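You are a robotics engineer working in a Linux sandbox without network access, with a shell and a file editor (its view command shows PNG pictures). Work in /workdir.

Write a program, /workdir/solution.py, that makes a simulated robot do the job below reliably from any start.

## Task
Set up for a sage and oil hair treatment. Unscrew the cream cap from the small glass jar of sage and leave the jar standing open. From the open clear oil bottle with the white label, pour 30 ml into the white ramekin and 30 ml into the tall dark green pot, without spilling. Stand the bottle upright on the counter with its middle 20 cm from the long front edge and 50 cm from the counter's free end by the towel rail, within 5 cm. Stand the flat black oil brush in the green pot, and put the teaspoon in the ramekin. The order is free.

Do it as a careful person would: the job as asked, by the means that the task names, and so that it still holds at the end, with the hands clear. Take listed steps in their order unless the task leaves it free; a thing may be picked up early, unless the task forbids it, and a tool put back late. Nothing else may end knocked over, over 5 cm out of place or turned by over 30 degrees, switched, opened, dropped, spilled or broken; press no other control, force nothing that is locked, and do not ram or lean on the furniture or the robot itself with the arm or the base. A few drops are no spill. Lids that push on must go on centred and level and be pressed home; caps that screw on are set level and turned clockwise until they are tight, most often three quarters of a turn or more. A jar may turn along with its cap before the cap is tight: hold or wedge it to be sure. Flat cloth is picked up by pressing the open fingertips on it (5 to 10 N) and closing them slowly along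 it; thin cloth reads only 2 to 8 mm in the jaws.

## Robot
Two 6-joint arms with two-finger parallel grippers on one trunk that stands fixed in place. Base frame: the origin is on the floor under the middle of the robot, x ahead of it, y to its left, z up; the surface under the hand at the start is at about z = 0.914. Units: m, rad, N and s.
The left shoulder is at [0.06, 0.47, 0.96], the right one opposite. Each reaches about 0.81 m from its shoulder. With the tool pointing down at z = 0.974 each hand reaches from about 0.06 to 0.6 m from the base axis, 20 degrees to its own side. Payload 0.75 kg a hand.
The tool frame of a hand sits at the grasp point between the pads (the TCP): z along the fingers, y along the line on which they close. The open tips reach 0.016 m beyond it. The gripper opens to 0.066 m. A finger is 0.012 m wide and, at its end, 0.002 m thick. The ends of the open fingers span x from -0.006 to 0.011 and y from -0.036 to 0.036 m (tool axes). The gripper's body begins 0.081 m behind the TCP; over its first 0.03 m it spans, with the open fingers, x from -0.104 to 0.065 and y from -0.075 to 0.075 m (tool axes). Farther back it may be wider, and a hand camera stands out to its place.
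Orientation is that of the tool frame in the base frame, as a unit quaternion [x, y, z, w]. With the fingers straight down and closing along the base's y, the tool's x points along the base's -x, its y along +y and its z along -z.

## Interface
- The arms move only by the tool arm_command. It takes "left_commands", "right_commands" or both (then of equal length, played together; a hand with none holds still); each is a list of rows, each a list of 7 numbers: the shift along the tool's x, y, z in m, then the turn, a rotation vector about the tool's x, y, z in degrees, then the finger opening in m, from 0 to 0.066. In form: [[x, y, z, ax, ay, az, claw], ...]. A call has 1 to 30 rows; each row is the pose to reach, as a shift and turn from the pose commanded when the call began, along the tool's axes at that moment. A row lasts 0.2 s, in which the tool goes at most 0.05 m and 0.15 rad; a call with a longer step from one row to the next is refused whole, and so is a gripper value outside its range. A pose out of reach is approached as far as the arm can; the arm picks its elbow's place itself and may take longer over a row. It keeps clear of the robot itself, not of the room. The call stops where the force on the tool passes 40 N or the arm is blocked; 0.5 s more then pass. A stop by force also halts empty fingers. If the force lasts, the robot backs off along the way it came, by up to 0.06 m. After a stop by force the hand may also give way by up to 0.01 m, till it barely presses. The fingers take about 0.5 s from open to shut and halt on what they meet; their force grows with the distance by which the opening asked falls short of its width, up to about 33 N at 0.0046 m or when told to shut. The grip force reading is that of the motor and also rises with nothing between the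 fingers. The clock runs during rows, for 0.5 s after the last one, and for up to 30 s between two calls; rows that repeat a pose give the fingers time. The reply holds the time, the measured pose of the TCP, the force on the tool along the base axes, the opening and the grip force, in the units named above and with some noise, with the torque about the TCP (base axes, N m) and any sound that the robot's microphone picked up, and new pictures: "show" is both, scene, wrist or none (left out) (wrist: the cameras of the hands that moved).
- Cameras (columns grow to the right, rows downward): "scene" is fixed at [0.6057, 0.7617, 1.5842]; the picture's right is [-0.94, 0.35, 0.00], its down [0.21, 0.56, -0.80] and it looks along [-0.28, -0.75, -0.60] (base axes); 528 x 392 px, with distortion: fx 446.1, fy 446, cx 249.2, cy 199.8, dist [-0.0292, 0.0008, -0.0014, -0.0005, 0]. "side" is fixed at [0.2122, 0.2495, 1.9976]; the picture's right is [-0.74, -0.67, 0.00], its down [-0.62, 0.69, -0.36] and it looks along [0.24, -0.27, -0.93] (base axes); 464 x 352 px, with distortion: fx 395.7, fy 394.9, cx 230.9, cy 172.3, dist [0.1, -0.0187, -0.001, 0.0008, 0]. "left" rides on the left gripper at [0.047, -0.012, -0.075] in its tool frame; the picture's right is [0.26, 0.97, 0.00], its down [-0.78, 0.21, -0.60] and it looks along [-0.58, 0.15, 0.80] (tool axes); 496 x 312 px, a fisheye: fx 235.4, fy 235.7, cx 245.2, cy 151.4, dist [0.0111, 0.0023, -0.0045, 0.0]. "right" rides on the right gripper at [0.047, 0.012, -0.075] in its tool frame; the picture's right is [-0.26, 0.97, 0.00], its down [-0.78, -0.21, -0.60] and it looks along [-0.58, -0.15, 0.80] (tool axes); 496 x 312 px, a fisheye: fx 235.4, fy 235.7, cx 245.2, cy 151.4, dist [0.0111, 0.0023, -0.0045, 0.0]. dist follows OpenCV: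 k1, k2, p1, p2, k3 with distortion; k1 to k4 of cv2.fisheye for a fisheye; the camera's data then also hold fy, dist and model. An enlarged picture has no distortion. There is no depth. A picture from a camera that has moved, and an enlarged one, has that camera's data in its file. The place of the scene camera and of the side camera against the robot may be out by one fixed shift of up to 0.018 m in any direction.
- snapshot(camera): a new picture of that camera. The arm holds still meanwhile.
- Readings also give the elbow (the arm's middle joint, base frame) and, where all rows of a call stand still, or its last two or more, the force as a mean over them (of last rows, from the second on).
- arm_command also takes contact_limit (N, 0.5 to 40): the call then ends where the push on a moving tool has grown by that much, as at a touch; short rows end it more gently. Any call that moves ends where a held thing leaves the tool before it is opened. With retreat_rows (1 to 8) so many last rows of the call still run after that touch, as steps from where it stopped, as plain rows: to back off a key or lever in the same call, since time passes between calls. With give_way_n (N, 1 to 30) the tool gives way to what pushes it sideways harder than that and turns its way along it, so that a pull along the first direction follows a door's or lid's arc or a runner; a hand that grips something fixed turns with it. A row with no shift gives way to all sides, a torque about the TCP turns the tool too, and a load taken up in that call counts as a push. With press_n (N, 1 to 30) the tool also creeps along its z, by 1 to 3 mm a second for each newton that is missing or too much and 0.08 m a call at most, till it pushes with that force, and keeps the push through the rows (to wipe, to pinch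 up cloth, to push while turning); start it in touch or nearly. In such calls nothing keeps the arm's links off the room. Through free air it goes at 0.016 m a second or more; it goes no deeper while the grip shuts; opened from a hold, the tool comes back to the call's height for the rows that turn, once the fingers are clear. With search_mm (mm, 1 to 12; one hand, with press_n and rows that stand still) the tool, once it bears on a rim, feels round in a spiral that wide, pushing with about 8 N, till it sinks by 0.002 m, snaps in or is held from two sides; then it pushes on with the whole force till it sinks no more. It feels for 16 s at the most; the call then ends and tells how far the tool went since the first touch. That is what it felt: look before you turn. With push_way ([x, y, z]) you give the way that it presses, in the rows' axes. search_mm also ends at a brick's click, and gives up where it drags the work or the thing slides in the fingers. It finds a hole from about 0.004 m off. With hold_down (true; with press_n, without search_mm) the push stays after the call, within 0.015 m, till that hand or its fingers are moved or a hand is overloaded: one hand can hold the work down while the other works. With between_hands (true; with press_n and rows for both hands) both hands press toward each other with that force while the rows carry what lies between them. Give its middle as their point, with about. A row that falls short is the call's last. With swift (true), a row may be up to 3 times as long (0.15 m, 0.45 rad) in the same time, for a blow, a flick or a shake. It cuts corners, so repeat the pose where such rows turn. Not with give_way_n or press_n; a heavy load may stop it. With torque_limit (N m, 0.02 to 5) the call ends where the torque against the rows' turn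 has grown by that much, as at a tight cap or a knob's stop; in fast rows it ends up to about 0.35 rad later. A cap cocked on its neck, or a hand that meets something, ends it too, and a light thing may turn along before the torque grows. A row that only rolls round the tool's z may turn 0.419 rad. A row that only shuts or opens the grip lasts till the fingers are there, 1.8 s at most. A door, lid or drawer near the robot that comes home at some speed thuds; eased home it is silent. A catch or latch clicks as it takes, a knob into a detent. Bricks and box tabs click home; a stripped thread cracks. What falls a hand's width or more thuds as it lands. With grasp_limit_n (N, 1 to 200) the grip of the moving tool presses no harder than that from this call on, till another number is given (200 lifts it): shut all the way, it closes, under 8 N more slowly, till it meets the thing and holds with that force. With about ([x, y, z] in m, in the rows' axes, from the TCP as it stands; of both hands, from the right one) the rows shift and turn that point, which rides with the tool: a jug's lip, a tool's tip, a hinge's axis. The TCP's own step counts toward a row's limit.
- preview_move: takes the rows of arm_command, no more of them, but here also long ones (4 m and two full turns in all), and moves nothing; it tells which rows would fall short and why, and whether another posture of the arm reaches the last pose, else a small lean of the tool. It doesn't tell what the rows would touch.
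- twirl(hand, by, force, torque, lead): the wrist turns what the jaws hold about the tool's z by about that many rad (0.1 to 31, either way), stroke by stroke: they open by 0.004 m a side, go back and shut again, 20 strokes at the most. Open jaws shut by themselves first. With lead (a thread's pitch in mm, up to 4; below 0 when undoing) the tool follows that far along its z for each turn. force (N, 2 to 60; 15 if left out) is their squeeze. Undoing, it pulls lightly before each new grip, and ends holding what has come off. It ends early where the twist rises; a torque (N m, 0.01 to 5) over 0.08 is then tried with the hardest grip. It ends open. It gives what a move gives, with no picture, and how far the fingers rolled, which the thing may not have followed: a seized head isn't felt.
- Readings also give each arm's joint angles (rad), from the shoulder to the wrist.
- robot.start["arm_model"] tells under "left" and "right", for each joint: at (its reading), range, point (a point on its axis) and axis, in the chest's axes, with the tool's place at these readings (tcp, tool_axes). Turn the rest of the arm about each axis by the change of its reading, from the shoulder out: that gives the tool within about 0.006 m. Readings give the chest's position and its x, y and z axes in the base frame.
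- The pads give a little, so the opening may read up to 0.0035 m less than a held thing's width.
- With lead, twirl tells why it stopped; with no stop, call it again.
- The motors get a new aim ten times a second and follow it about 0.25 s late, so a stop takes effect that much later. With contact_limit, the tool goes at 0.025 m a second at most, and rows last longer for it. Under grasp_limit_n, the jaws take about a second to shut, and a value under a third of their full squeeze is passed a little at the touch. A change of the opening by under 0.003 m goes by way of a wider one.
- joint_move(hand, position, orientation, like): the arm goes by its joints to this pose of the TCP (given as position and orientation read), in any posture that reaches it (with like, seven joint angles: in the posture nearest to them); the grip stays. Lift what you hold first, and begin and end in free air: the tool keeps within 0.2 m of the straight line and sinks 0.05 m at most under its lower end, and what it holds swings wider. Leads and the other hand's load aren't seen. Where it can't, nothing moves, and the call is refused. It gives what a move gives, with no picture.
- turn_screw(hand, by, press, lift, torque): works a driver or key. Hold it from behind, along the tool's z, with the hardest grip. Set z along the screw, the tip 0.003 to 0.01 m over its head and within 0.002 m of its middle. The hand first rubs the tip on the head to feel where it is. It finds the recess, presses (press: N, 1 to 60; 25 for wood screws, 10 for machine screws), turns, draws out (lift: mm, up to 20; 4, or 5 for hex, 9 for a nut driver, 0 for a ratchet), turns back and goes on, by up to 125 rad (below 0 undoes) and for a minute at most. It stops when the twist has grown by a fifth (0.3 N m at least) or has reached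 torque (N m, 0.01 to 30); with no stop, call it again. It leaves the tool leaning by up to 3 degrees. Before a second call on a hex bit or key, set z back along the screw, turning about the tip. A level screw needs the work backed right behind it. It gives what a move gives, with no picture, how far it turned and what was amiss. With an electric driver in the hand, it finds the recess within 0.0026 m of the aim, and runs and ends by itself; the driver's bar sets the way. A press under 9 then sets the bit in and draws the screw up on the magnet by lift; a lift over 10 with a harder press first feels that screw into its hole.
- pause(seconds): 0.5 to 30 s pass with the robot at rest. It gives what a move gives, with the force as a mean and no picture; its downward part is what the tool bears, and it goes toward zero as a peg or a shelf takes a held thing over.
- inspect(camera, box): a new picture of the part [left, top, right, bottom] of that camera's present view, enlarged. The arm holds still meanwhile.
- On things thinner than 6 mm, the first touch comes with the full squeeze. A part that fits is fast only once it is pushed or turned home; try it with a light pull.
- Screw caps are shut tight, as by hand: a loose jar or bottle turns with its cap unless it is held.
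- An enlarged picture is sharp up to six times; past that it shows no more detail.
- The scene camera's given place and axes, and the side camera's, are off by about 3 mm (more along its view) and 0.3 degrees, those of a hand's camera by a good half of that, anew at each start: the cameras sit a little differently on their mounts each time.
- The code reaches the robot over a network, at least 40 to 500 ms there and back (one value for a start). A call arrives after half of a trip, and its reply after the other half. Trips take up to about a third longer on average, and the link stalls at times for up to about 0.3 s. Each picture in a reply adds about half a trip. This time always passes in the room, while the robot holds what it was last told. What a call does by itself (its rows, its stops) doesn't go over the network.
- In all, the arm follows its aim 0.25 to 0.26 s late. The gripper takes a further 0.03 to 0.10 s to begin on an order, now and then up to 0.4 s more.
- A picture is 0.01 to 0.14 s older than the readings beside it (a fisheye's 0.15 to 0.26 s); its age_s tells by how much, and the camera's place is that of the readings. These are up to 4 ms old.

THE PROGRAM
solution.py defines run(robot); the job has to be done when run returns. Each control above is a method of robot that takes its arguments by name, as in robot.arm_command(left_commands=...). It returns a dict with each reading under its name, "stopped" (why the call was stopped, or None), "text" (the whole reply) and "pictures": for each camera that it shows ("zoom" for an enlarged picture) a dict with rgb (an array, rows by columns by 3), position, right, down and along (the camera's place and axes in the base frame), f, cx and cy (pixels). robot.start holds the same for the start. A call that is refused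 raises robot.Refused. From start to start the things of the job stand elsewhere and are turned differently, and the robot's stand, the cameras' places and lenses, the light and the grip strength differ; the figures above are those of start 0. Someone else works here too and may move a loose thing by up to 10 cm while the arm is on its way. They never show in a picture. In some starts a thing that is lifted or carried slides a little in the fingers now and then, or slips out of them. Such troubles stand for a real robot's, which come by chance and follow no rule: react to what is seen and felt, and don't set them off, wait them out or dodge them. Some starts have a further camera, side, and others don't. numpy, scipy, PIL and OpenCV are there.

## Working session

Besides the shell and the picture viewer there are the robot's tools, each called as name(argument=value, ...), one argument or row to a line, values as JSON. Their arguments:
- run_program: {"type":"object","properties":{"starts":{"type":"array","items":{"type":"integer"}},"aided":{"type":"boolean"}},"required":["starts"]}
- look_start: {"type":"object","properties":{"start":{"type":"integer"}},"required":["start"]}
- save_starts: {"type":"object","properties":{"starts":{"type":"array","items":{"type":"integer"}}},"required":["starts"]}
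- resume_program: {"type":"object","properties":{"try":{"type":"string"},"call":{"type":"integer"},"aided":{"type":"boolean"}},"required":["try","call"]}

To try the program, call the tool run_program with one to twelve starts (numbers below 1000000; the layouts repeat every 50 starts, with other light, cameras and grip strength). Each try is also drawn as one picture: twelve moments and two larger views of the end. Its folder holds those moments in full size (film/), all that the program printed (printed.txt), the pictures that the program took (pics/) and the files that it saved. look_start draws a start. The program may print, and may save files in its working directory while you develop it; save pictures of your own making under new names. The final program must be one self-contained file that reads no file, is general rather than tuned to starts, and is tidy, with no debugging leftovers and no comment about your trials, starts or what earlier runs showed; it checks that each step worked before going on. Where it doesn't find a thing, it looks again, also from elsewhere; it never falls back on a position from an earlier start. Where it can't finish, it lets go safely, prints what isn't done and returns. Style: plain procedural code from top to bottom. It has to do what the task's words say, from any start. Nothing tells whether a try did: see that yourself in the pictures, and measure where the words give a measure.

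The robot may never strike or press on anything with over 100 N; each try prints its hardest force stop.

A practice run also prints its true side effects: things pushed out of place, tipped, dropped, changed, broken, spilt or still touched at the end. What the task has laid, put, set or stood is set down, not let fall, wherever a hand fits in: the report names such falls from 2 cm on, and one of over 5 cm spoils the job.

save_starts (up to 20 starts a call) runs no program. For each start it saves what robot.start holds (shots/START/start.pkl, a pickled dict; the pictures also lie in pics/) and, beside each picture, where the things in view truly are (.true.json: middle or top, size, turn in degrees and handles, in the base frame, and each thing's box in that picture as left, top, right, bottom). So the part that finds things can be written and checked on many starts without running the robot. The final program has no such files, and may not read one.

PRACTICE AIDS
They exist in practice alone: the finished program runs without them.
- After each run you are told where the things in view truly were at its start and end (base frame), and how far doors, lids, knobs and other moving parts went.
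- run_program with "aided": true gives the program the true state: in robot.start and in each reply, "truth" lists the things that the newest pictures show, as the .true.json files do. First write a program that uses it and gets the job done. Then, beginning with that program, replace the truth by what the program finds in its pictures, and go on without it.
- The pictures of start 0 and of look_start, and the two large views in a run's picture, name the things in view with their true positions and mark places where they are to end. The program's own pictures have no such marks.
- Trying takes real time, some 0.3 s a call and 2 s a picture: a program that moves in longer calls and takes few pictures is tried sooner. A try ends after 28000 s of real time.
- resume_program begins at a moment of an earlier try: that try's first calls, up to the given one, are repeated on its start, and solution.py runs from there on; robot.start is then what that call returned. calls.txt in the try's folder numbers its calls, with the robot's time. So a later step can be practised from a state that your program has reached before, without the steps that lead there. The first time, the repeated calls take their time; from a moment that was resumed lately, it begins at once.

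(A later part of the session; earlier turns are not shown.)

```bash
cd /workdir && cat src/c_see.py src/d_find.py
```

```text
# ---------------------------------------------------------------- cameras and the map of the counter

MAP_CORNER, MAP_SIZE, MAP_STEP = np.array([0.15, -0.8]), (720, 1360), 0.001


def camera_pose(picture):
    pose = shift(picture["position"])
    axes = np.stack([picture["right"], picture["down"], picture["along"]], 1)
    pose[:3, :3] = Rotation.from_matrix(axes).as_matrix()
    return pose


def project(picture, points):
    """Pixels of points in the picture, which holds its camera's true pose under "pose"."""
    local = (np.asarray(points) - picture["pose"][:3, 3]) @ picture["pose"][:3, :3]
    x, y, z = local[..., 0], local[..., 1], local[..., 2]
    k = picture.get("dist")
    if picture.get("model") == "fisheye":
        off_axis = np.hypot(x, y) + 1e-12
        angle = np.minimum(np.arctan2(off_axis, z), 1.6)
        scale = angle * np.polyval([k[3], k[2], k[1], k[0], 1], angle ** 2) / off_axis
        x, y = x * scale, y * scale
    else:
        x, y = x / np.maximum(z, 1e-3), y / np.maximum(z, 1e-3)
        if k is not None:
            r2 = np.minimum(x * x + y * y, 1.5)
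            gain = 1 + r2 * (k[0] + r2 * (k[1] + r2 * k[4]))
            x, y = (x * gain + 2 * k[2] * x * y + k[3] * (r2 + 2 * x * x),
                    y * gain + 2 * k[3] * x * y + k[2] * (r2 + 2 * y * y))
    return np.stack([picture["cx"] + picture["f"] * x, picture["cy"] + picture.get("fy", picture["f"]) * y], -1)


def sample(picture, image, points):
    """The image's values at a two-dimensional array of points, and which of the points are in the picture."""
    pixels = project(picture, points).astype(np.float32)
    height, width = image.shape[:2]
    seen = (pixels[..., 0] > 1) & (pixels[..., 0] < width - 2) & (pixels[..., 1] > 1) & (pixels[..., 1] < height - 2)
    return cv2.remap(image, pixels, None, cv2.INTER_LINEAR), seen


def pixel_size(picture, points):
    """The length on a level surface that one pixel covers at these points."""
    ray = points - picture["pose"][:3, 3]
    return (ray ** 2).sum(-1) / picture["f"] / np.maximum(-ray[..., 2], 1e-3)


def blur(image, sigma):
    return cv2.GaussianBlur(image, (0, 0), sigma)


def shrink(mask, size):
    return cv2.erode(mask.astype(np.uint8), np.ones((size, size))) > 0


def bare_wood(picture):
    return shrink((picture["colours"][..., SOLID] < 0.5) & (open_view(picture, None) > 0.5), 5)


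def grain(values, mask):
    """The fine pattern of the values inside the mask, with even contrast."""
    mask = mask.astype(np.float32)

    def mean(image, sigma):
        return blur(image * mask, sigma) / (blur(mask, sigma) + 1e-4)

    detail = (mean(values, 1.2) - mean(values, 4.8)) * mask
    return detail / np.sqrt(mean(detail ** 2, 9.6) + 0.03 ** 2)


def map_grid(cell):
    x, y = [MAP_CORNER[i] + MAP_STEP * (np.arange(MAP_SIZE[i] // cell) * cell + (cell - 1) / 2) for i in (0, 1)]
    return np.stack([*np.meshgrid(x, y, indexing="ij"), np.full((len(x), len(y)), COUNTER)], -1)


def build_map(pictures):
    """A view of the counter from straight above; its wood grain is what the hand cameras find their place by."""
    grid = map_grid(1)
    total, weight = np.zeros(MAP_SIZE, np.float32), np.zeros(MAP_SIZE, np.float32)
    for picture in pictures:
        image, seen = sample(picture, np.dstack([np.log(picture["rgb"][..., 1] + np.float32(10)), bare_wood(picture)]), grid)
        values, seen = image[..., 0], seen & (image[..., 1] > 0.9)
        shared = seen & (weight > 0)
        if shared.sum() > 2000:
            values = values + np.median(total[shared] / weight[shared] - values[shared])
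        inside = np.minimum(cv2.distanceTransform(seen.astype(np.uint8), cv2.DIST_L2, 3) / 20, 1)
        trust = (inside * (MAP_STEP / pixel_size(picture, grid)) ** 4).astype(np.float32)
        total += values * trust
        weight += trust
    wood = (weight > 0) & (grid[..., 0] > S.edge + 0.008) & (grid[..., 1] < S.end - 0.005)
    S.map = {}
    for cell in (4, 2, 1):
        values, mask = [cv2.resize(image, None, fx=1 / cell, fy=1 / cell, interpolation=cv2.INTER_AREA)
                        for image in (total / (weight + 1e-12), wood.astype(np.float32))]
        S.map[cell] = (grain(values, mask > 0.9), mask > 0.9, map_grid(cell))


def register(picture, search=False):
    """Moves the picture's pose until its wood grain lies on the map's. Gives the match and its area in square cm."""
    source = np.dstack([np.log(picture["rgb"][..., 1] + np.float32(10)), bare_wood(picture)])
    height = picture["pose"][2, 3] - COUNTER
    sources = {cell: blur(source, max(0.3, 0.3 * cell * MAP_STEP * picture["f"] / height)) for cell in S.map}

    def view(pose, cell, window):
        posed, grid = dict(picture, pose=pose), S.map[cell][2][window]
        image, seen = sample(posed, sources[cell], grid)
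        mask = seen & (image[..., 1] > 0.9) & (pixel_size(posed, grid) < 0.0025 + 0.0012 * cell)
        return grain(np.ascontiguousarray(image[..., 0]), mask), mask, grid

    pose = picture["pose"]
    rows, columns = np.nonzero(view(pose, 4, np.s_[:, :])[1])
    if len(rows) < 200:
        return 0.0, 0.0
    top, left = max(rows.min() - 5, 0), max(columns.min() - 5, 0)
    bottom, right = min(rows.max() + 6, MAP_SIZE[0] // 4), min(columns.max() + 6, MAP_SIZE[1] // 4)
    windows = {cell: np.s_[top * 4 // cell:bottom * 4 // cell, left * 4 // cell:right * 4 // cell] for cell in S.map}
    reach = 14 if search else 5
    around = np.pad(S.map[4][0], reach)[top:bottom + 2 * reach, left:right + 2 * reach]
    trials = []
    for turn in zip(*combos(*[rad([-7, -3.5, 0, 3.5, 7] if search else [0])] * 3)):
        trial = shift(pose[:3, 3]) @ twist(np.r_[0, 0, 0, turn]) @ shift(-pose[:3, 3]) @ pose
        pattern = view(trial, 4, windows[4])[0]
        score = cv2.matchTemplate(around, pattern, cv2.TM_CCORR) / (norm(pattern) + 1e-6)
        best = np.array(np.unravel_index(score.argmax(), score.shape))
        trials.append((score.max(), shift(*(best - reach) * 4 * MAP_STEP, 0) @ trial))
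    pose = max(trials, key=lambda trial: trial[0])[1]
    for cell, rounds in ((4, 15), (2, 6), (1, 3)):
        wanted, known = S.map[cell][0][windows[cell]], S.map[cell][1][windows[cell]]
        for _ in range(rounds):
            pattern, mask, grid = view(pose, cell, windows[cell])
            mask = shrink(mask & known, 3)
            if mask.sum() < 100:
                return 0.0, 0.0
            slope = np.stack(np.gradient((pattern + wanted) / 2, cell * MAP_STEP), -1)[mask]
            ray = grid[mask] - pose[:3, 3]
            slope = np.c_[slope, -(slope * ray[:, :2]).sum(1) / ray[:, 2]]
            jacobian = np.c_[slope, np.cross(ray, slope)]
            residual = pattern[mask] - wanted[mask]
            weighted = jacobian.T / (1 + (residual / 0.6) ** 2)
            step = np.linalg.solve(weighted @ jacobian + np.diag([100] * 3 + [10] * 3), weighted @ residual)
            pose = shift(pose[:3, 3]) @ twist(step) @ shift(-pose[:3, 3]) @ pose
            if np.abs(step).max() < 1e-4 * cell:
                break
    picture["pose"] = pose
    return float(np.corrcoef(pattern[mask], wanted[mask])[0, 1]), mask.sum() / 100


def fixed_picture(camera, points=None):
    """A new picture of a fixed camera, enlarged round the points if any are given. None if they are out of view."""
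    if points is None:
        picture = call("snapshot", camera=camera)["pictures"][camera]
    else:
        box = box_round(S.fixed[camera], points)
        if box is None:
            return None
        picture = call("inspect", camera=camera, box=box)["pictures"]["zoom"]
    return prepare(dict(picture, camera=camera, pose=S.fixed[camera]["pose"]))


def box_round(picture, points):
    pixels = project(picture, points).reshape(-1, 2)
    size = np.array(picture["rgb"].shape[1::-1])
    low, high = np.maximum(pixels.min(0) - 2, 0), np.minimum(pixels.max(0) + 2, size)
    return [int(v) for v in (*low, *high)] if (high - low > 12).all() else None


# ---------------------------------------------------------------- calibration of the arms

def sighting_miss(error, hand, q, pose):
    """How far (in about one standard deviation) the arm model with these errors is from a pose seen by the camera."""
    model = links(SHOULDER[hand] + error[6:], q + error[:6])[2]
    turn = Rotation.from_matrix(np.swapaxes(model[..., :3, :3], -1, -2) @ pose[..., :3, :3]).as_rotvec()
    return np.concatenate([(pose[..., :3, 3] - model[..., :3, 3]) / 0.0015, turn / rad(0.4)], -1)


ERROR_SPREAD = np.r_[rad([1.5, 1.0, 1.0, 4.0, 3.0, 3.0]), 0.004, 0.004, 0.004]


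def calibrate(hand):
    """Fits the arm's joint offsets to all its sightings; the newest counts most."""
    q, poses, trust = [np.array(column) for column in zip(*S.sightings[hand])]
    trust = trust * np.r_[np.ones(len(q) - 1), 3.0]
    spread = ERROR_SPREAD * np.r_[np.ones(6), np.full(3, 1 if S.map_placed else 4)]

    def misses(error):
        return np.r_[(sighting_miss(error, hand, q, poses) * trust[:, None]).ravel(), error / spread]

    S.error[hand] = least_squares(misses, S.error[hand], x_scale=spread, loss="soft_l1", f_scale=2).x


def hand_picture(hand):
    """A new picture of a hand's camera. Where it shows enough wood, it also improves the arm's calibration."""
    picture = dict(call("snapshot", camera=hand)["pictures"][hand], camera=hand)
    picture["mount"] = mount = inv(read_pose(hand)) @ camera_pose(picture)
    picture["pose"] = expected = tool_pose(hand) @ mount
    prepare(picture)
    rough = len(S.sightings[hand]) < 4
    for search in (False, True)[not S.sightings[hand]:1 + rough] if expected[2, 2] < -0.2 else ():
        match, area = register(picture, search)
        jump = untwist(inv(expected) @ picture["pose"])
        plausible = rough or (norm(jump[:3]) < 0.015 and norm(jump[3:]) < rad(3))
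        if match > 0.7 and area > 60 and plausible:
            S.sightings[hand].append((joints(hand), picture["pose"] @ inv(mount), min(1.0, np.sqrt(area / 400))))
            calibrate(hand)
            if not rough:
                picture["pose"] = tool_pose(hand) @ mount
            return picture
        picture["pose"] = expected
    return picture


def place_map(pictures):
    """Shifts, turns and scales the map, with the cameras and sightings that go with it, into the robot's frame."""
    middle = np.array([0.5, 0.0, COUNTER])

    def moved(x, pose):
        out = spin(2, x[2]) @ shift(-middle) @ pose
        out[..., :3, 3] = out[..., :3, 3] * (1 + x[3]) + middle + [x[0], x[1], 0]
        return out

    data = {hand: [np.array(column) for column in zip(*S.sightings[hand])] for hand in HANDS}
    spread = np.r_[0.012, 0.012, rad(0.4), 0.012, ERROR_SPREAD, ERROR_SPREAD]

    def misses(x):
        parts = [sighting_miss(error, hand, data[hand][0], moved(x, data[hand][1])) * data[hand][2][:, None]
                 for hand, error in zip(HANDS, x[4:].reshape(2, -1))]
        return np.r_[np.concatenate(parts).ravel(), x / spread]

    x = least_squares(misses, np.zeros(len(spread)), x_scale=spread, loss="soft_l1", f_scale=2).x
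    for hand, error in zip(HANDS, x[4:].reshape(2, -1)):
        S.error[hand] = error
        S.sightings[hand] = [(q, moved(x, pose), trust) for q, pose, trust in S.sightings[hand]]
    for picture in pictures:
        picture["pose"] = moved(x, picture["pose"])
    S.map_placed = True


# ---------------------------------------------------------------- the things and how they look

PALE, GREEN, DARK, SOLID = range(4)
LABEL_FOOT, BAND_FOOT, LABEL_TOP, NECK, BOTTLE_TOP = 0.019, 0.0798, 0.0847, 0.131, 0.14
JAR_TOP, CAP_HEIGHT = 0.099, 0.016

# Round things, as cylinders: radius, foot, top, colour of the foot, of the wall and of the top (None: no clear edge).
ROUND = {
    "ramekin": [(0.045, 0.038, 0.046, None, PALE, PALE), (0.0425, 0.002, 0.036, SOLID, SOLID, None)],
    "pot": [(0.033, 0.0, 0.1, DARK, DARK, GREEN)],
    "jar": [(0.023, JAR_TOP - CAP_HEIGHT, JAR_TOP, None, SOLID, PALE), (0.0187, 0.004, 0.07, None, SOLID, None)],
    "open jar": [(0.0187, 0.004, 0.071, None, SOLID, SOLID)],
    "cap": [(0.023, 0.0, CAP_HEIGHT, None, SOLID, PALE)],
    "bottle": [(0.0235, LABEL_FOOT, 0.082, None, SOLID, SOLID)],
}
HEIGHT = {"ramekin": 0.046, "pot": 0.1, "jar": JAR_TOP, "open jar": 0.094, "cap": CAP_HEIGHT, "bottle": BOTTLE_TOP}

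CLEAR = {"ramekin": 0.55, "pot": 0.4, "jar": 0.5, "open jar": 0.5, "cap": 0.5, "bottle": 0.5, "brush": 0.5, "spoon": 0.45}
WIDTH = {"bottle": 0.046, "jar": 0.044, "open jar": 0.038, "cap": 0.044, "brush": 0.009, "spoon": 0.005}

# Flat things, as stations along their length: x, half width, height, colour up to the next station.
FLAT = {
    "brush": np.array([(-0.1, 0, 0.005, DARK), (-0.1, 0.0055, 0.005, DARK), (0.045, 0.0055, 0.005, DARK),
                       (0.045, 0.0178, 0.005, DARK), (0.075, 0.0178, 0.005, SOLID), (0.1, 0.0175, 0.005, SOLID),
                       (0.1, 0, 0.005, SOLID)]),
    "spoon": np.array([(x, width, z, SOLID) for x, width, z in (
        (-0.07, 0, 0.002), (-0.066, 0.0047, 0.002), (-0.045, 0.0043, 0.005), (0.015, 0.002, 0.013),
        (0.023, 0.004, 0.011), (0.031, 0.0115, 0.01), (0.044, 0.0145, 0.009), (0.057, 0.012, 0.009),
        (0.066, 0.007, 0.009), (0.07, 0, 0.009))]),
    "fallen jar": np.array([(x, width, 0.02, SOLID) for x, width in ((-0.036, 0), (-0.036, 0.02), (0.036, 0.02), (0.036, 0))]),
}
ON_ITS_SIDE = shift(0, 0, 0.0205) @ spin(1, np.pi / 2) @ shift(0, 0, -0.04)

# How they rest in their vessels: the x that lies on the rim, possible slopes in degrees, how far the end may slide.
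RESTING = {"brush": (-0.003, (64, 68, 72, 76, 80), 0.085), "spoon": (-0.012, (14, 20, 26, 32), 0.03)}
LEANING_CLEAR = {"brush": 0.6, "spoon": 0.45}


def stands(name, pose):
    return name in ROUND and pose[2, 2] > 0.5


def body_balls(name):
    """Balls (x, y, z, radius in the thing's frame) that cover it."""
    if name in FLAT:
        x, width, z, _ = FLAT[name].T
        along = np.linspace(x[0] + 0.008, x[-1] - 0.008, 12)
        return np.c_[along, 0 * along, np.interp(along, x, z), np.interp(along, x, width) + 0.003]
    radius, height = ROUND[name][0][0], HEIGHT[name]
    ball = min(radius, 0.7 * height)
    balls = [(0, 0, z, ball) for z in np.linspace(0.6 * ball, height - 0.6 * ball, int(1.5 * height / ball))]
    if name == "bottle":
        return np.array(balls[:-2] + [(0, 0, 0.1, radius), (0, 0, height - 0.008, 0.013)])
    rim = [(*spin(2, a)[:2, 0] * (radius - 0.008), z, 0.01) for a in np.arange(12) * np.pi / 6 for z in (0.008, height - 0.008)]
    return np.array(balls + rim * (ball < radius))


def placed_balls(name, pose):
    balls = body_balls(name)
    return np.c_[apply(pose, balls[:, :3]), balls[:, 3]]


def posts(name):
    """Upright cylinders (x, y, radius, height over the counter) that cover the thing where it is."""
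    pose = S.place[name]
    if stands(name, pose):
        return [(*pose[:2, 3], ROUND[name][0][0], HEIGHT[name])]
    return [(x, y, radius, z - COUNTER + (min(radius, 0.006) if name in FLAT else radius))
< truncated lines 307-314 >
...(1, -1):
            corners = FLAT[name][:, :3] * [1, side, 1]
            for a, b, colour in zip(corners, corners[1:], FLAT[name][:, 3]):
                lines.append((np.linspace(a, b, int(norm(b - a) / 0.005) + 2), np.cross(UP * side, b - a), colour))
    for radius, foot, top, foot_colour, wall_colour, top_colour in ROUND.get(name, ()):
        facing = np.arctan2(eye[1], eye[0])
        half = np.arccos(min(radius / (norm(eye[:2]) + 1e-9), 1))
        for z, colour, way in ((foot, foot_colour, -1), (top, top_colour, 1)):
            first, last = (half, 2 * np.pi - half) if way * (eye[2] - z) > 0 else (-half, half)
            if colour is not None and last > first:
                radial = spin(2, facing + np.linspace(first, last, int((last - first) * radius / 0.004) + 2))[:, :3, 0]
                lines.append((radius * radial + z * UP, radial[1:] + way * UP, colour))
        slant = norm(eye[:2]) / norm(eye - top * UP)
        for radial in spin(2, facing + np.array([-half, half]))[:, :3, 0] if half else ():
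            heights = np.linspace(foot, top, int((top - foot) * slant / 0.004) + 2)
            lines.append((radius * radial + np.outer(heights, UP), radial, wall_colour))
    return edge_points(lines, eye)


def edge_points(lines, eye):
    points, normals, colours = [], [], []
    for line, outward, colour in lines:
        points.append((line[1:] + line[:-1]) / 2)
        normal = np.cross(np.diff(line, axis=0), points[-1] - eye)
        normals.append(normal * np.sign((normal * outward).sum(1))[:, None] / norm(normal, axis=1)[:, None])
        colours += [int(colour)] * len(normal)
    return np.vstack(points), np.vstack(normals), np.array(colours)


def ramp(values, low, high):
    return np.clip((values - low) / (high - low), 0, 1)


def colour_layers(picture):
    """How pale, green, dark and unlike wood each pixel is, and its colour with the wood's grain and glare taken out."""
    rgb = blur(picture["rgb"].astype(np.float32), 0.6) + 1
    red, green, blue = np.moveaxis(rgb, -1, 0)
    sure = (red > 90) & (blue < 0.3 * red) & (green < 0.8 * red)
    picture["even"] = rgb = rgb / (np.median(red[sure]) if sure.mean() > 0.03 else 180)
    red, green, blue = np.moveaxis(rgb, -1, 0)
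    span = int(min(0.055 * picture["f"] / max(picture["pose"][2, 3] - COUNTER, 0.1), 150))
    glare = cv2.morphologyEx(blur(blue, span / 12), cv2.MORPH_OPEN, np.ones((span, span)))
    glare = np.clip(1.2 * glare - 0.12, 0, 0.45) * ramp(red, 0.85, 1.0)
    wood = ramp((blue - glare) / red, 0.27, 0.13) * ramp(green / red, 0.92, 0.82)
    solid, bright = 1 - wood * ramp(red, 0.15, 0.3), np.maximum(red, green)
    plain = solid[..., None] * rgb + (1 - solid[..., None]) * np.float32([0.9, 0.5, 0.0])
    return np.dstack([solid * ramp(bright, 0.55, 0.8) * ramp(green / red, 0.78, 0.88), ramp(red / green, 0.95, 0.75),
                      solid * ramp(bright - glare, 0.9, 0.7), solid]), plain


def paint_balls(mask, picture, balls):
    ray = balls[:, :3] - picture["pose"][:3, 3]
    depth = norm(ray, axis=1) if picture.get("model") == "fisheye" else ray @ picture["pose"][:3, 2]
    ahead = (ray @ picture["pose"][:3, 2] > 0.2 * norm(ray, axis=1)) & (depth > balls[:, 3])
    for pixel, size in zip(project(picture, balls[ahead, :3]), (balls[:, 3] / depth)[ahead]):
        cv2.circle(mask, tuple(int(v) for v in pixel), int(picture["f"] * np.tan(np.arcsin(size))) + 1, 0, -1)


def prepare(picture):
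    """Adds the picture's colour layers, and a mask of what the robot and its load do not hide."""
    picture["colours"], picture["plain"] = colour_layers(picture)
    mask = np.ones(picture["rgb"].shape[:2], np.float32)
    for hand in HANDS:
        gap, tool = S.reply[hand + "_finger_gap"], tool_pose(hand)
        if picture["camera"] != hand:
            centres, radii = arm_balls(hand, joints(hand), gap)
            upper = apply(true_links(hand, joints(hand))[0], UPPER_ARM_BALLS[:, :3])
            paint_balls(mask, picture, np.r_[np.c_[centres, radii + 0.004], np.c_[upper, UPPER_ARM_BALLS[:, 3]]])
            continue
        for side in (-1, 1):
            corners = [(x, side * (gap / 2 + y), z) for xs, ys, z in FINGER for x in xs for y in ys]
            pixels = project(dict(picture, pose=picture["mount"]), np.linspace(corners, corners[::-1], 5).reshape(-1, 3))
            cv2.fillConvexPoly(mask, cv2.convexHull(pixels.astype(np.int32)), 0)
        mask[shrink(picture["rgb"].max(-1) < 8, 3)] = 0
    picture["free"] = mask
    picture["held"] = {name: tool_pose(hand) @ pose for hand, (name, pose) in S.held.items()}
    return picture


FINGER = [((-0.008, 0.008), (-0.001, 0.004), 0.018), ((-0.033, 0.02), (-0.001, 0.03), -0.045),
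          ((-0.04, 0.0), (0.0, 0.045), -0.05)]


def open_view(picture, name, where=None):
    """The mask of what neither the robot nor the other things hide; those behind `where` do not count."""
    mask, eye = picture["free"].copy(), picture["pose"][:3, 3]
    for other, pose in {**S.place, **picture["held"]}.items():
        if other != name:
            balls = placed_balls(other, pose)
            if where is not None:
                balls = balls[norm(balls[:, :3] - eye, axis=1) < norm(where - eye)]
            paint_balls(mask, picture, balls)
    return mask


def candidates(name, pictures, near=None):
    """The likeliest poses of the thing on the counter, by its colours and its shape."""
    cell = 3 * MAP_STEP
    grid = map_grid(3)
    masks = [open_view(picture, name) for picture in pictures]

    def layer(colour, height):
        total, weight = 0, 1e-3
        for picture, mask in zip(pictures, masks):
            points = grid + height * UP
            size = pixel_size(picture, points)
            smooth = blur(picture["colours"][..., colour], max(0.3, 0.3 * cell / np.percentile(size, 10)))
            image, seen = sample(picture, np.dstack([smooth, mask]), points)
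            trust = seen * image[..., 1] / (1 + (size / 0.004) ** 2)
            total, weight = total + trust * image[..., 0], weight + trust
        return (total / weight).astype(np.float32)

    def contrast(image, inside, around):
        return cv2.filter2D(image, -1, (inside / inside.sum() - around / around.sum()).astype(np.float32))

    x, y = np.meshgrid(*[np.arange(-38, 39) * cell] * 2, indexing="ij")
    scores, yaws = [], [0.0]
    if name in FLAT:
        yaws = np.arange(72) * np.pi / 36
        stations = FLAT[name]
        image = layer(SOLID, stations[:, 2].mean())
        for yaw in yaws:
            along, across = x * np.cos(yaw) + y * np.sin(yaw), np.abs(y * np.cos(yaw) - x * np.sin(yaw))
            beyond = np.maximum(across - np.interp(along, *stations[1:-1, :2].T), np.abs(along) - stations[-1, 0])
            scores.append(contrast(image, ramp(beyond, cell / 2, -cell / 2), (beyond > cell) & (beyond < 0.012)))
    else:
        radius, foot, top, _, wall_colour, top_colour = ROUND[name][0]
        beyond = np.hypot(x, y) - radius
        inside, around = (beyond < 0) & (beyond > -0.022), (beyond > cell) & (beyond < 0.014)
        scores.append(0.7 * contrast(layer(top_colour, top), inside, around)
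                      + 0.3 * contrast(layer(SOLID, HEIGHT[name] / 3), inside, around))
    scores = np.array(scores)
    allowed = ((grid[..., 0] > S.edge) & (grid[..., 0] < S.edge + (0.29 if near is None else 0.36)) & (grid[..., 1] < S.end)
               & (grid[..., 1] > S.end - 1.0))
    if near is not None:
        allowed &= norm(grid[..., :2] - near[:2, 3], axis=-1) < 0.14
    best, found = np.where(allowed, scores.max(0), -1), []
    while len(found) < 3 and best.max() > 0.15:
        i, j = np.unravel_index(best.argmax(), best.shape)
        found.append((shift(grid[i, j]) @ spin(2, yaws[scores[:, i, j].argmax()]), best[i, j]))
        best[(norm(grid - grid[i, j], axis=-1) < 0.025) | (best < 0.6 * found[0][1])] = -1
    return found


def fit(name, views, spread, frame=np.eye(4), edges=outline, stay=0.0):
    """Shifts and turns the thing, by about `spread` along the frame's axes, until its outline lies on edges.

    Each view is a picture and the thing's expected pose in it. Gives the change of the pose in the thing's own
    frame, the share of the outline that shows as an edge and the share of it that is in view. The pose only
    changes if that puts a share of more than `stay` on edges.
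    """
    prepared = []
    for picture, pose in views:
        eye = apply(inv(pose), [picture["pose"][:3, 3]])[0]
        points, normals, colours = edges(name, eye)
        mask = open_view(picture, name, pose[:3, 3])
        pixel = norm(points - eye, axis=1) / picture["f"]
        local = dict(picture, pose=inv(pose) @ picture["pose"])
        free, seen = sample(local, mask, points[None])
        keep = (seen & (free > 0.9))[0]
        if keep.sum() > 5:
            prepared.append((local, points[keep], normals[keep], colours[keep], pixel[keep], keep.mean()))
    if not prepared:
        return np.eye(4), 0.0, 0.0
    weights = np.array([share / (np.median(pixel) + 0.0007) for *_, pixel, share in prepared])

    def support(changes, reach):
        shares = []
        for local, points, normals, colours, pixel, _ in prepared:
            step = normals * np.maximum(1.3 * pixel, reach)[:, None]
            inner, outer = [project(local, apply(changes, points + way * step)).astype(np.float32) for way in (-1, 1)]
            jump = cv2.remap(local["plain"], inner, None, 1) - cv2.remap(local["plain"], outer, None, 1)
            right = np.take_along_axis(cv2.remap(local["colours"], inner, None, 1), colours[None, :, None], -1)[..., 0]
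            shares.append((np.tanh(norm(jump, axis=-1) / 0.3) * (0.2 + 0.8 * right)).mean(1))
        return weights @ shares / weights.sum()

    random = np.random.default_rng(0)
    mean, scatter = np.zeros(6), np.eye(6)
    for count, reach in ((1500, 0.003), (500, 0.002), (300, 0.0014), (300, 0.001), (300, 0.0007), (300, 0.0005), (300, 0.0004)):
        trials = random.multivariate_normal(mean, scatter, count)
        x = trials * spread
        changes = frame @ shift(x[:, :3]) @ spin(2, x[:, 5]) @ spin(1, x[:, 4]) @ spin(0, x[:, 3]) @ inv(frame)
        scores = support(changes, reach)
        best = np.argsort(0.004 * (trials ** 2 * (spread > 0)).sum(1) - scores)[:20]
        mean, scatter = trials[best].mean(0), 1.5 * np.cov(trials[best].T) + 0.05 * scatter
    unchanged, in_view = support(np.eye(4)[None], reach)[0], max(share for *_, share in prepared)
    if unchanged + stay > scores[best[0]]:
        return np.eye(4), unchanged, in_view
    return changes[best[0]], scores[best[0]], in_view


def refit(name, pictures, pose):
    """The pose of a thing on the counter that is close to this one, how well it fits and how much of it shows."""
    spread = np.array([0.004, 0.004, 0, 0, 0, 0 if stands(name, pose) else rad(3)])
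    frame = np.eye(4) if name in FLAT or stands(name, pose) else inv(ON_ITS_SIDE)
    change, quality, share = fit(name, [(picture, pose) for picture in pictures], spread, frame)
    return pose @ change, quality, share


def find(name, pictures, near=None, least=0.0):
    """The thing's pose on the counter, or None if the pictures do not show it clearly and better than `least`."""
    best, found = 0, None
    for pose, score in candidates(name, pictures, near):
        pose, quality, share = refit(name, pictures, pose)
        if quality > max(CLEAR[name], least) and share > 0.3 and quality + score / 2 > best:
            best, found = quality + score / 2, pose
    return found


def leaning_in(name, vessel, pictures):
    """The pose in which the pictures best show the thing's handle leaning out over the vessel's rim, and how clearly."""
    on_rim, slopes, slide = RESTING[name]
    yaw, skew, slope = combos(rad(np.arange(0, 360, 4)), rad(np.arange(-24, 25, 6)), rad(slopes))
    rim = shift(S.place[vessel][:3, 3]) @ spin(2, yaw) @ shift(0.006 - ROUND[vessel][0][0], 0, HEIGHT[vessel] + 0.002)
    x = np.linspace(FLAT[name][0, 0] + 0.008, on_rim, 14)
    handle = np.c_[x, 0 * x, np.interp(x, *FLAT[name][:, [0, 2]].T)]
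    poses = rim @ spin(2, skew) @ spin(1, slope) @ shift(-handle[-1])
    points, scores = apply(poses, handle[:-2]), []
    for picture in pictures:
        across = np.cross(poses[:, None, :3, 0], points - picture["pose"][:3, 3])
        across *= 0.011 / norm(across, axis=-1, keepdims=True)
        left, middle, right = [sample(picture, picture["plain"], points + way * across)[0] for way in (-1, 0, 1)]
        colour = sample(picture, picture["colours"][..., int(FLAT[name][0, 3])] * picture["free"], points)[0]
        ridge = np.minimum(norm(middle - left, axis=-1), norm(middle - right, axis=-1))
        scores.append((np.tanh(ridge / 0.3) * colour).mean(1))
    as_put = norm(points[:, 0] - apply(S.place.get(name, np.eye(4)), handle)[0], axis=1) < slide
    score = sum(scores) / max(len(scores), 1) * np.where(as_put, 1, 0.85)
    return poses[score.argmax()], score.max()


def find_counter(pictures):
    """Where the wood ends toward the robot and toward the left."""
    grid = map_grid(2)
    wood = np.full(grid.shape[:2], np.nan)
    for picture in pictures:
        image, seen = sample(picture, np.dstack([picture["colours"][..., SOLID], picture["free"]]), grid)
        seen &= (image[..., 1] > 0.9) & (pixel_size(picture, grid) < 0.008)
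        wood = np.fmin(wood, np.where(seen, 1 - 2 * image[..., 0], np.nan))
    wood = np.where(wood > 0, wood, np.nan_to_num(wood) / (1 + len(pictures))) * (grid[..., 1] > -0.4)
    counter = np.cumsum(np.cumsum(wood[::-1], 0)[::-1], 1)
    i, j = np.unravel_index(counter.argmax(), counter.shape)
    S.edge, S.end = grid[i, j, :2]


def sharpen_counter(pictures):
    """Sets the counter's front edge and free end to the first step toward the wood's red, coming from outside."""
    inward, along = np.meshgrid(np.arange(-65, 31) * 0.001, np.arange(0.02, 0.8, 0.004))
    moves = []
    for side, (x, y) in enumerate(((inward, along), (0.4 * along, inward))):
        points = np.stack([S.edge + x, S.end - y, np.full(x.shape, COUNTER)], -1)
        steps = [np.zeros((1, x.shape[1] - 6))]
        for picture in pictures:
            if (picture["pose"][0, 3] > S.edge, picture["pose"][1, 3] < S.end)[side]:
                image, seen = sample(picture, np.dstack([picture["even"] + 0.05, picture["free"]]), points)
                seen &= (image[..., 3] > 0.9) & (pixel_size(picture, points) < 0.0055)
                red = np.log(np.where(seen, image[..., 0], np.nan) / (image[..., 1] + 1e-6))
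                steps.append(red[:, 6:] - red[:, :-6])
        step = np.nanpercentile(np.concatenate(steps), 40, axis=0)
        first = (step > 0.25 * step.max()).argmax()
        moves.append(inward[0, 3 + first + step[first:first + 8].argmax()] * (step.max() > 0.05))
    S.edge, S.end = S.edge + moves[0], S.end - moves[1]
```

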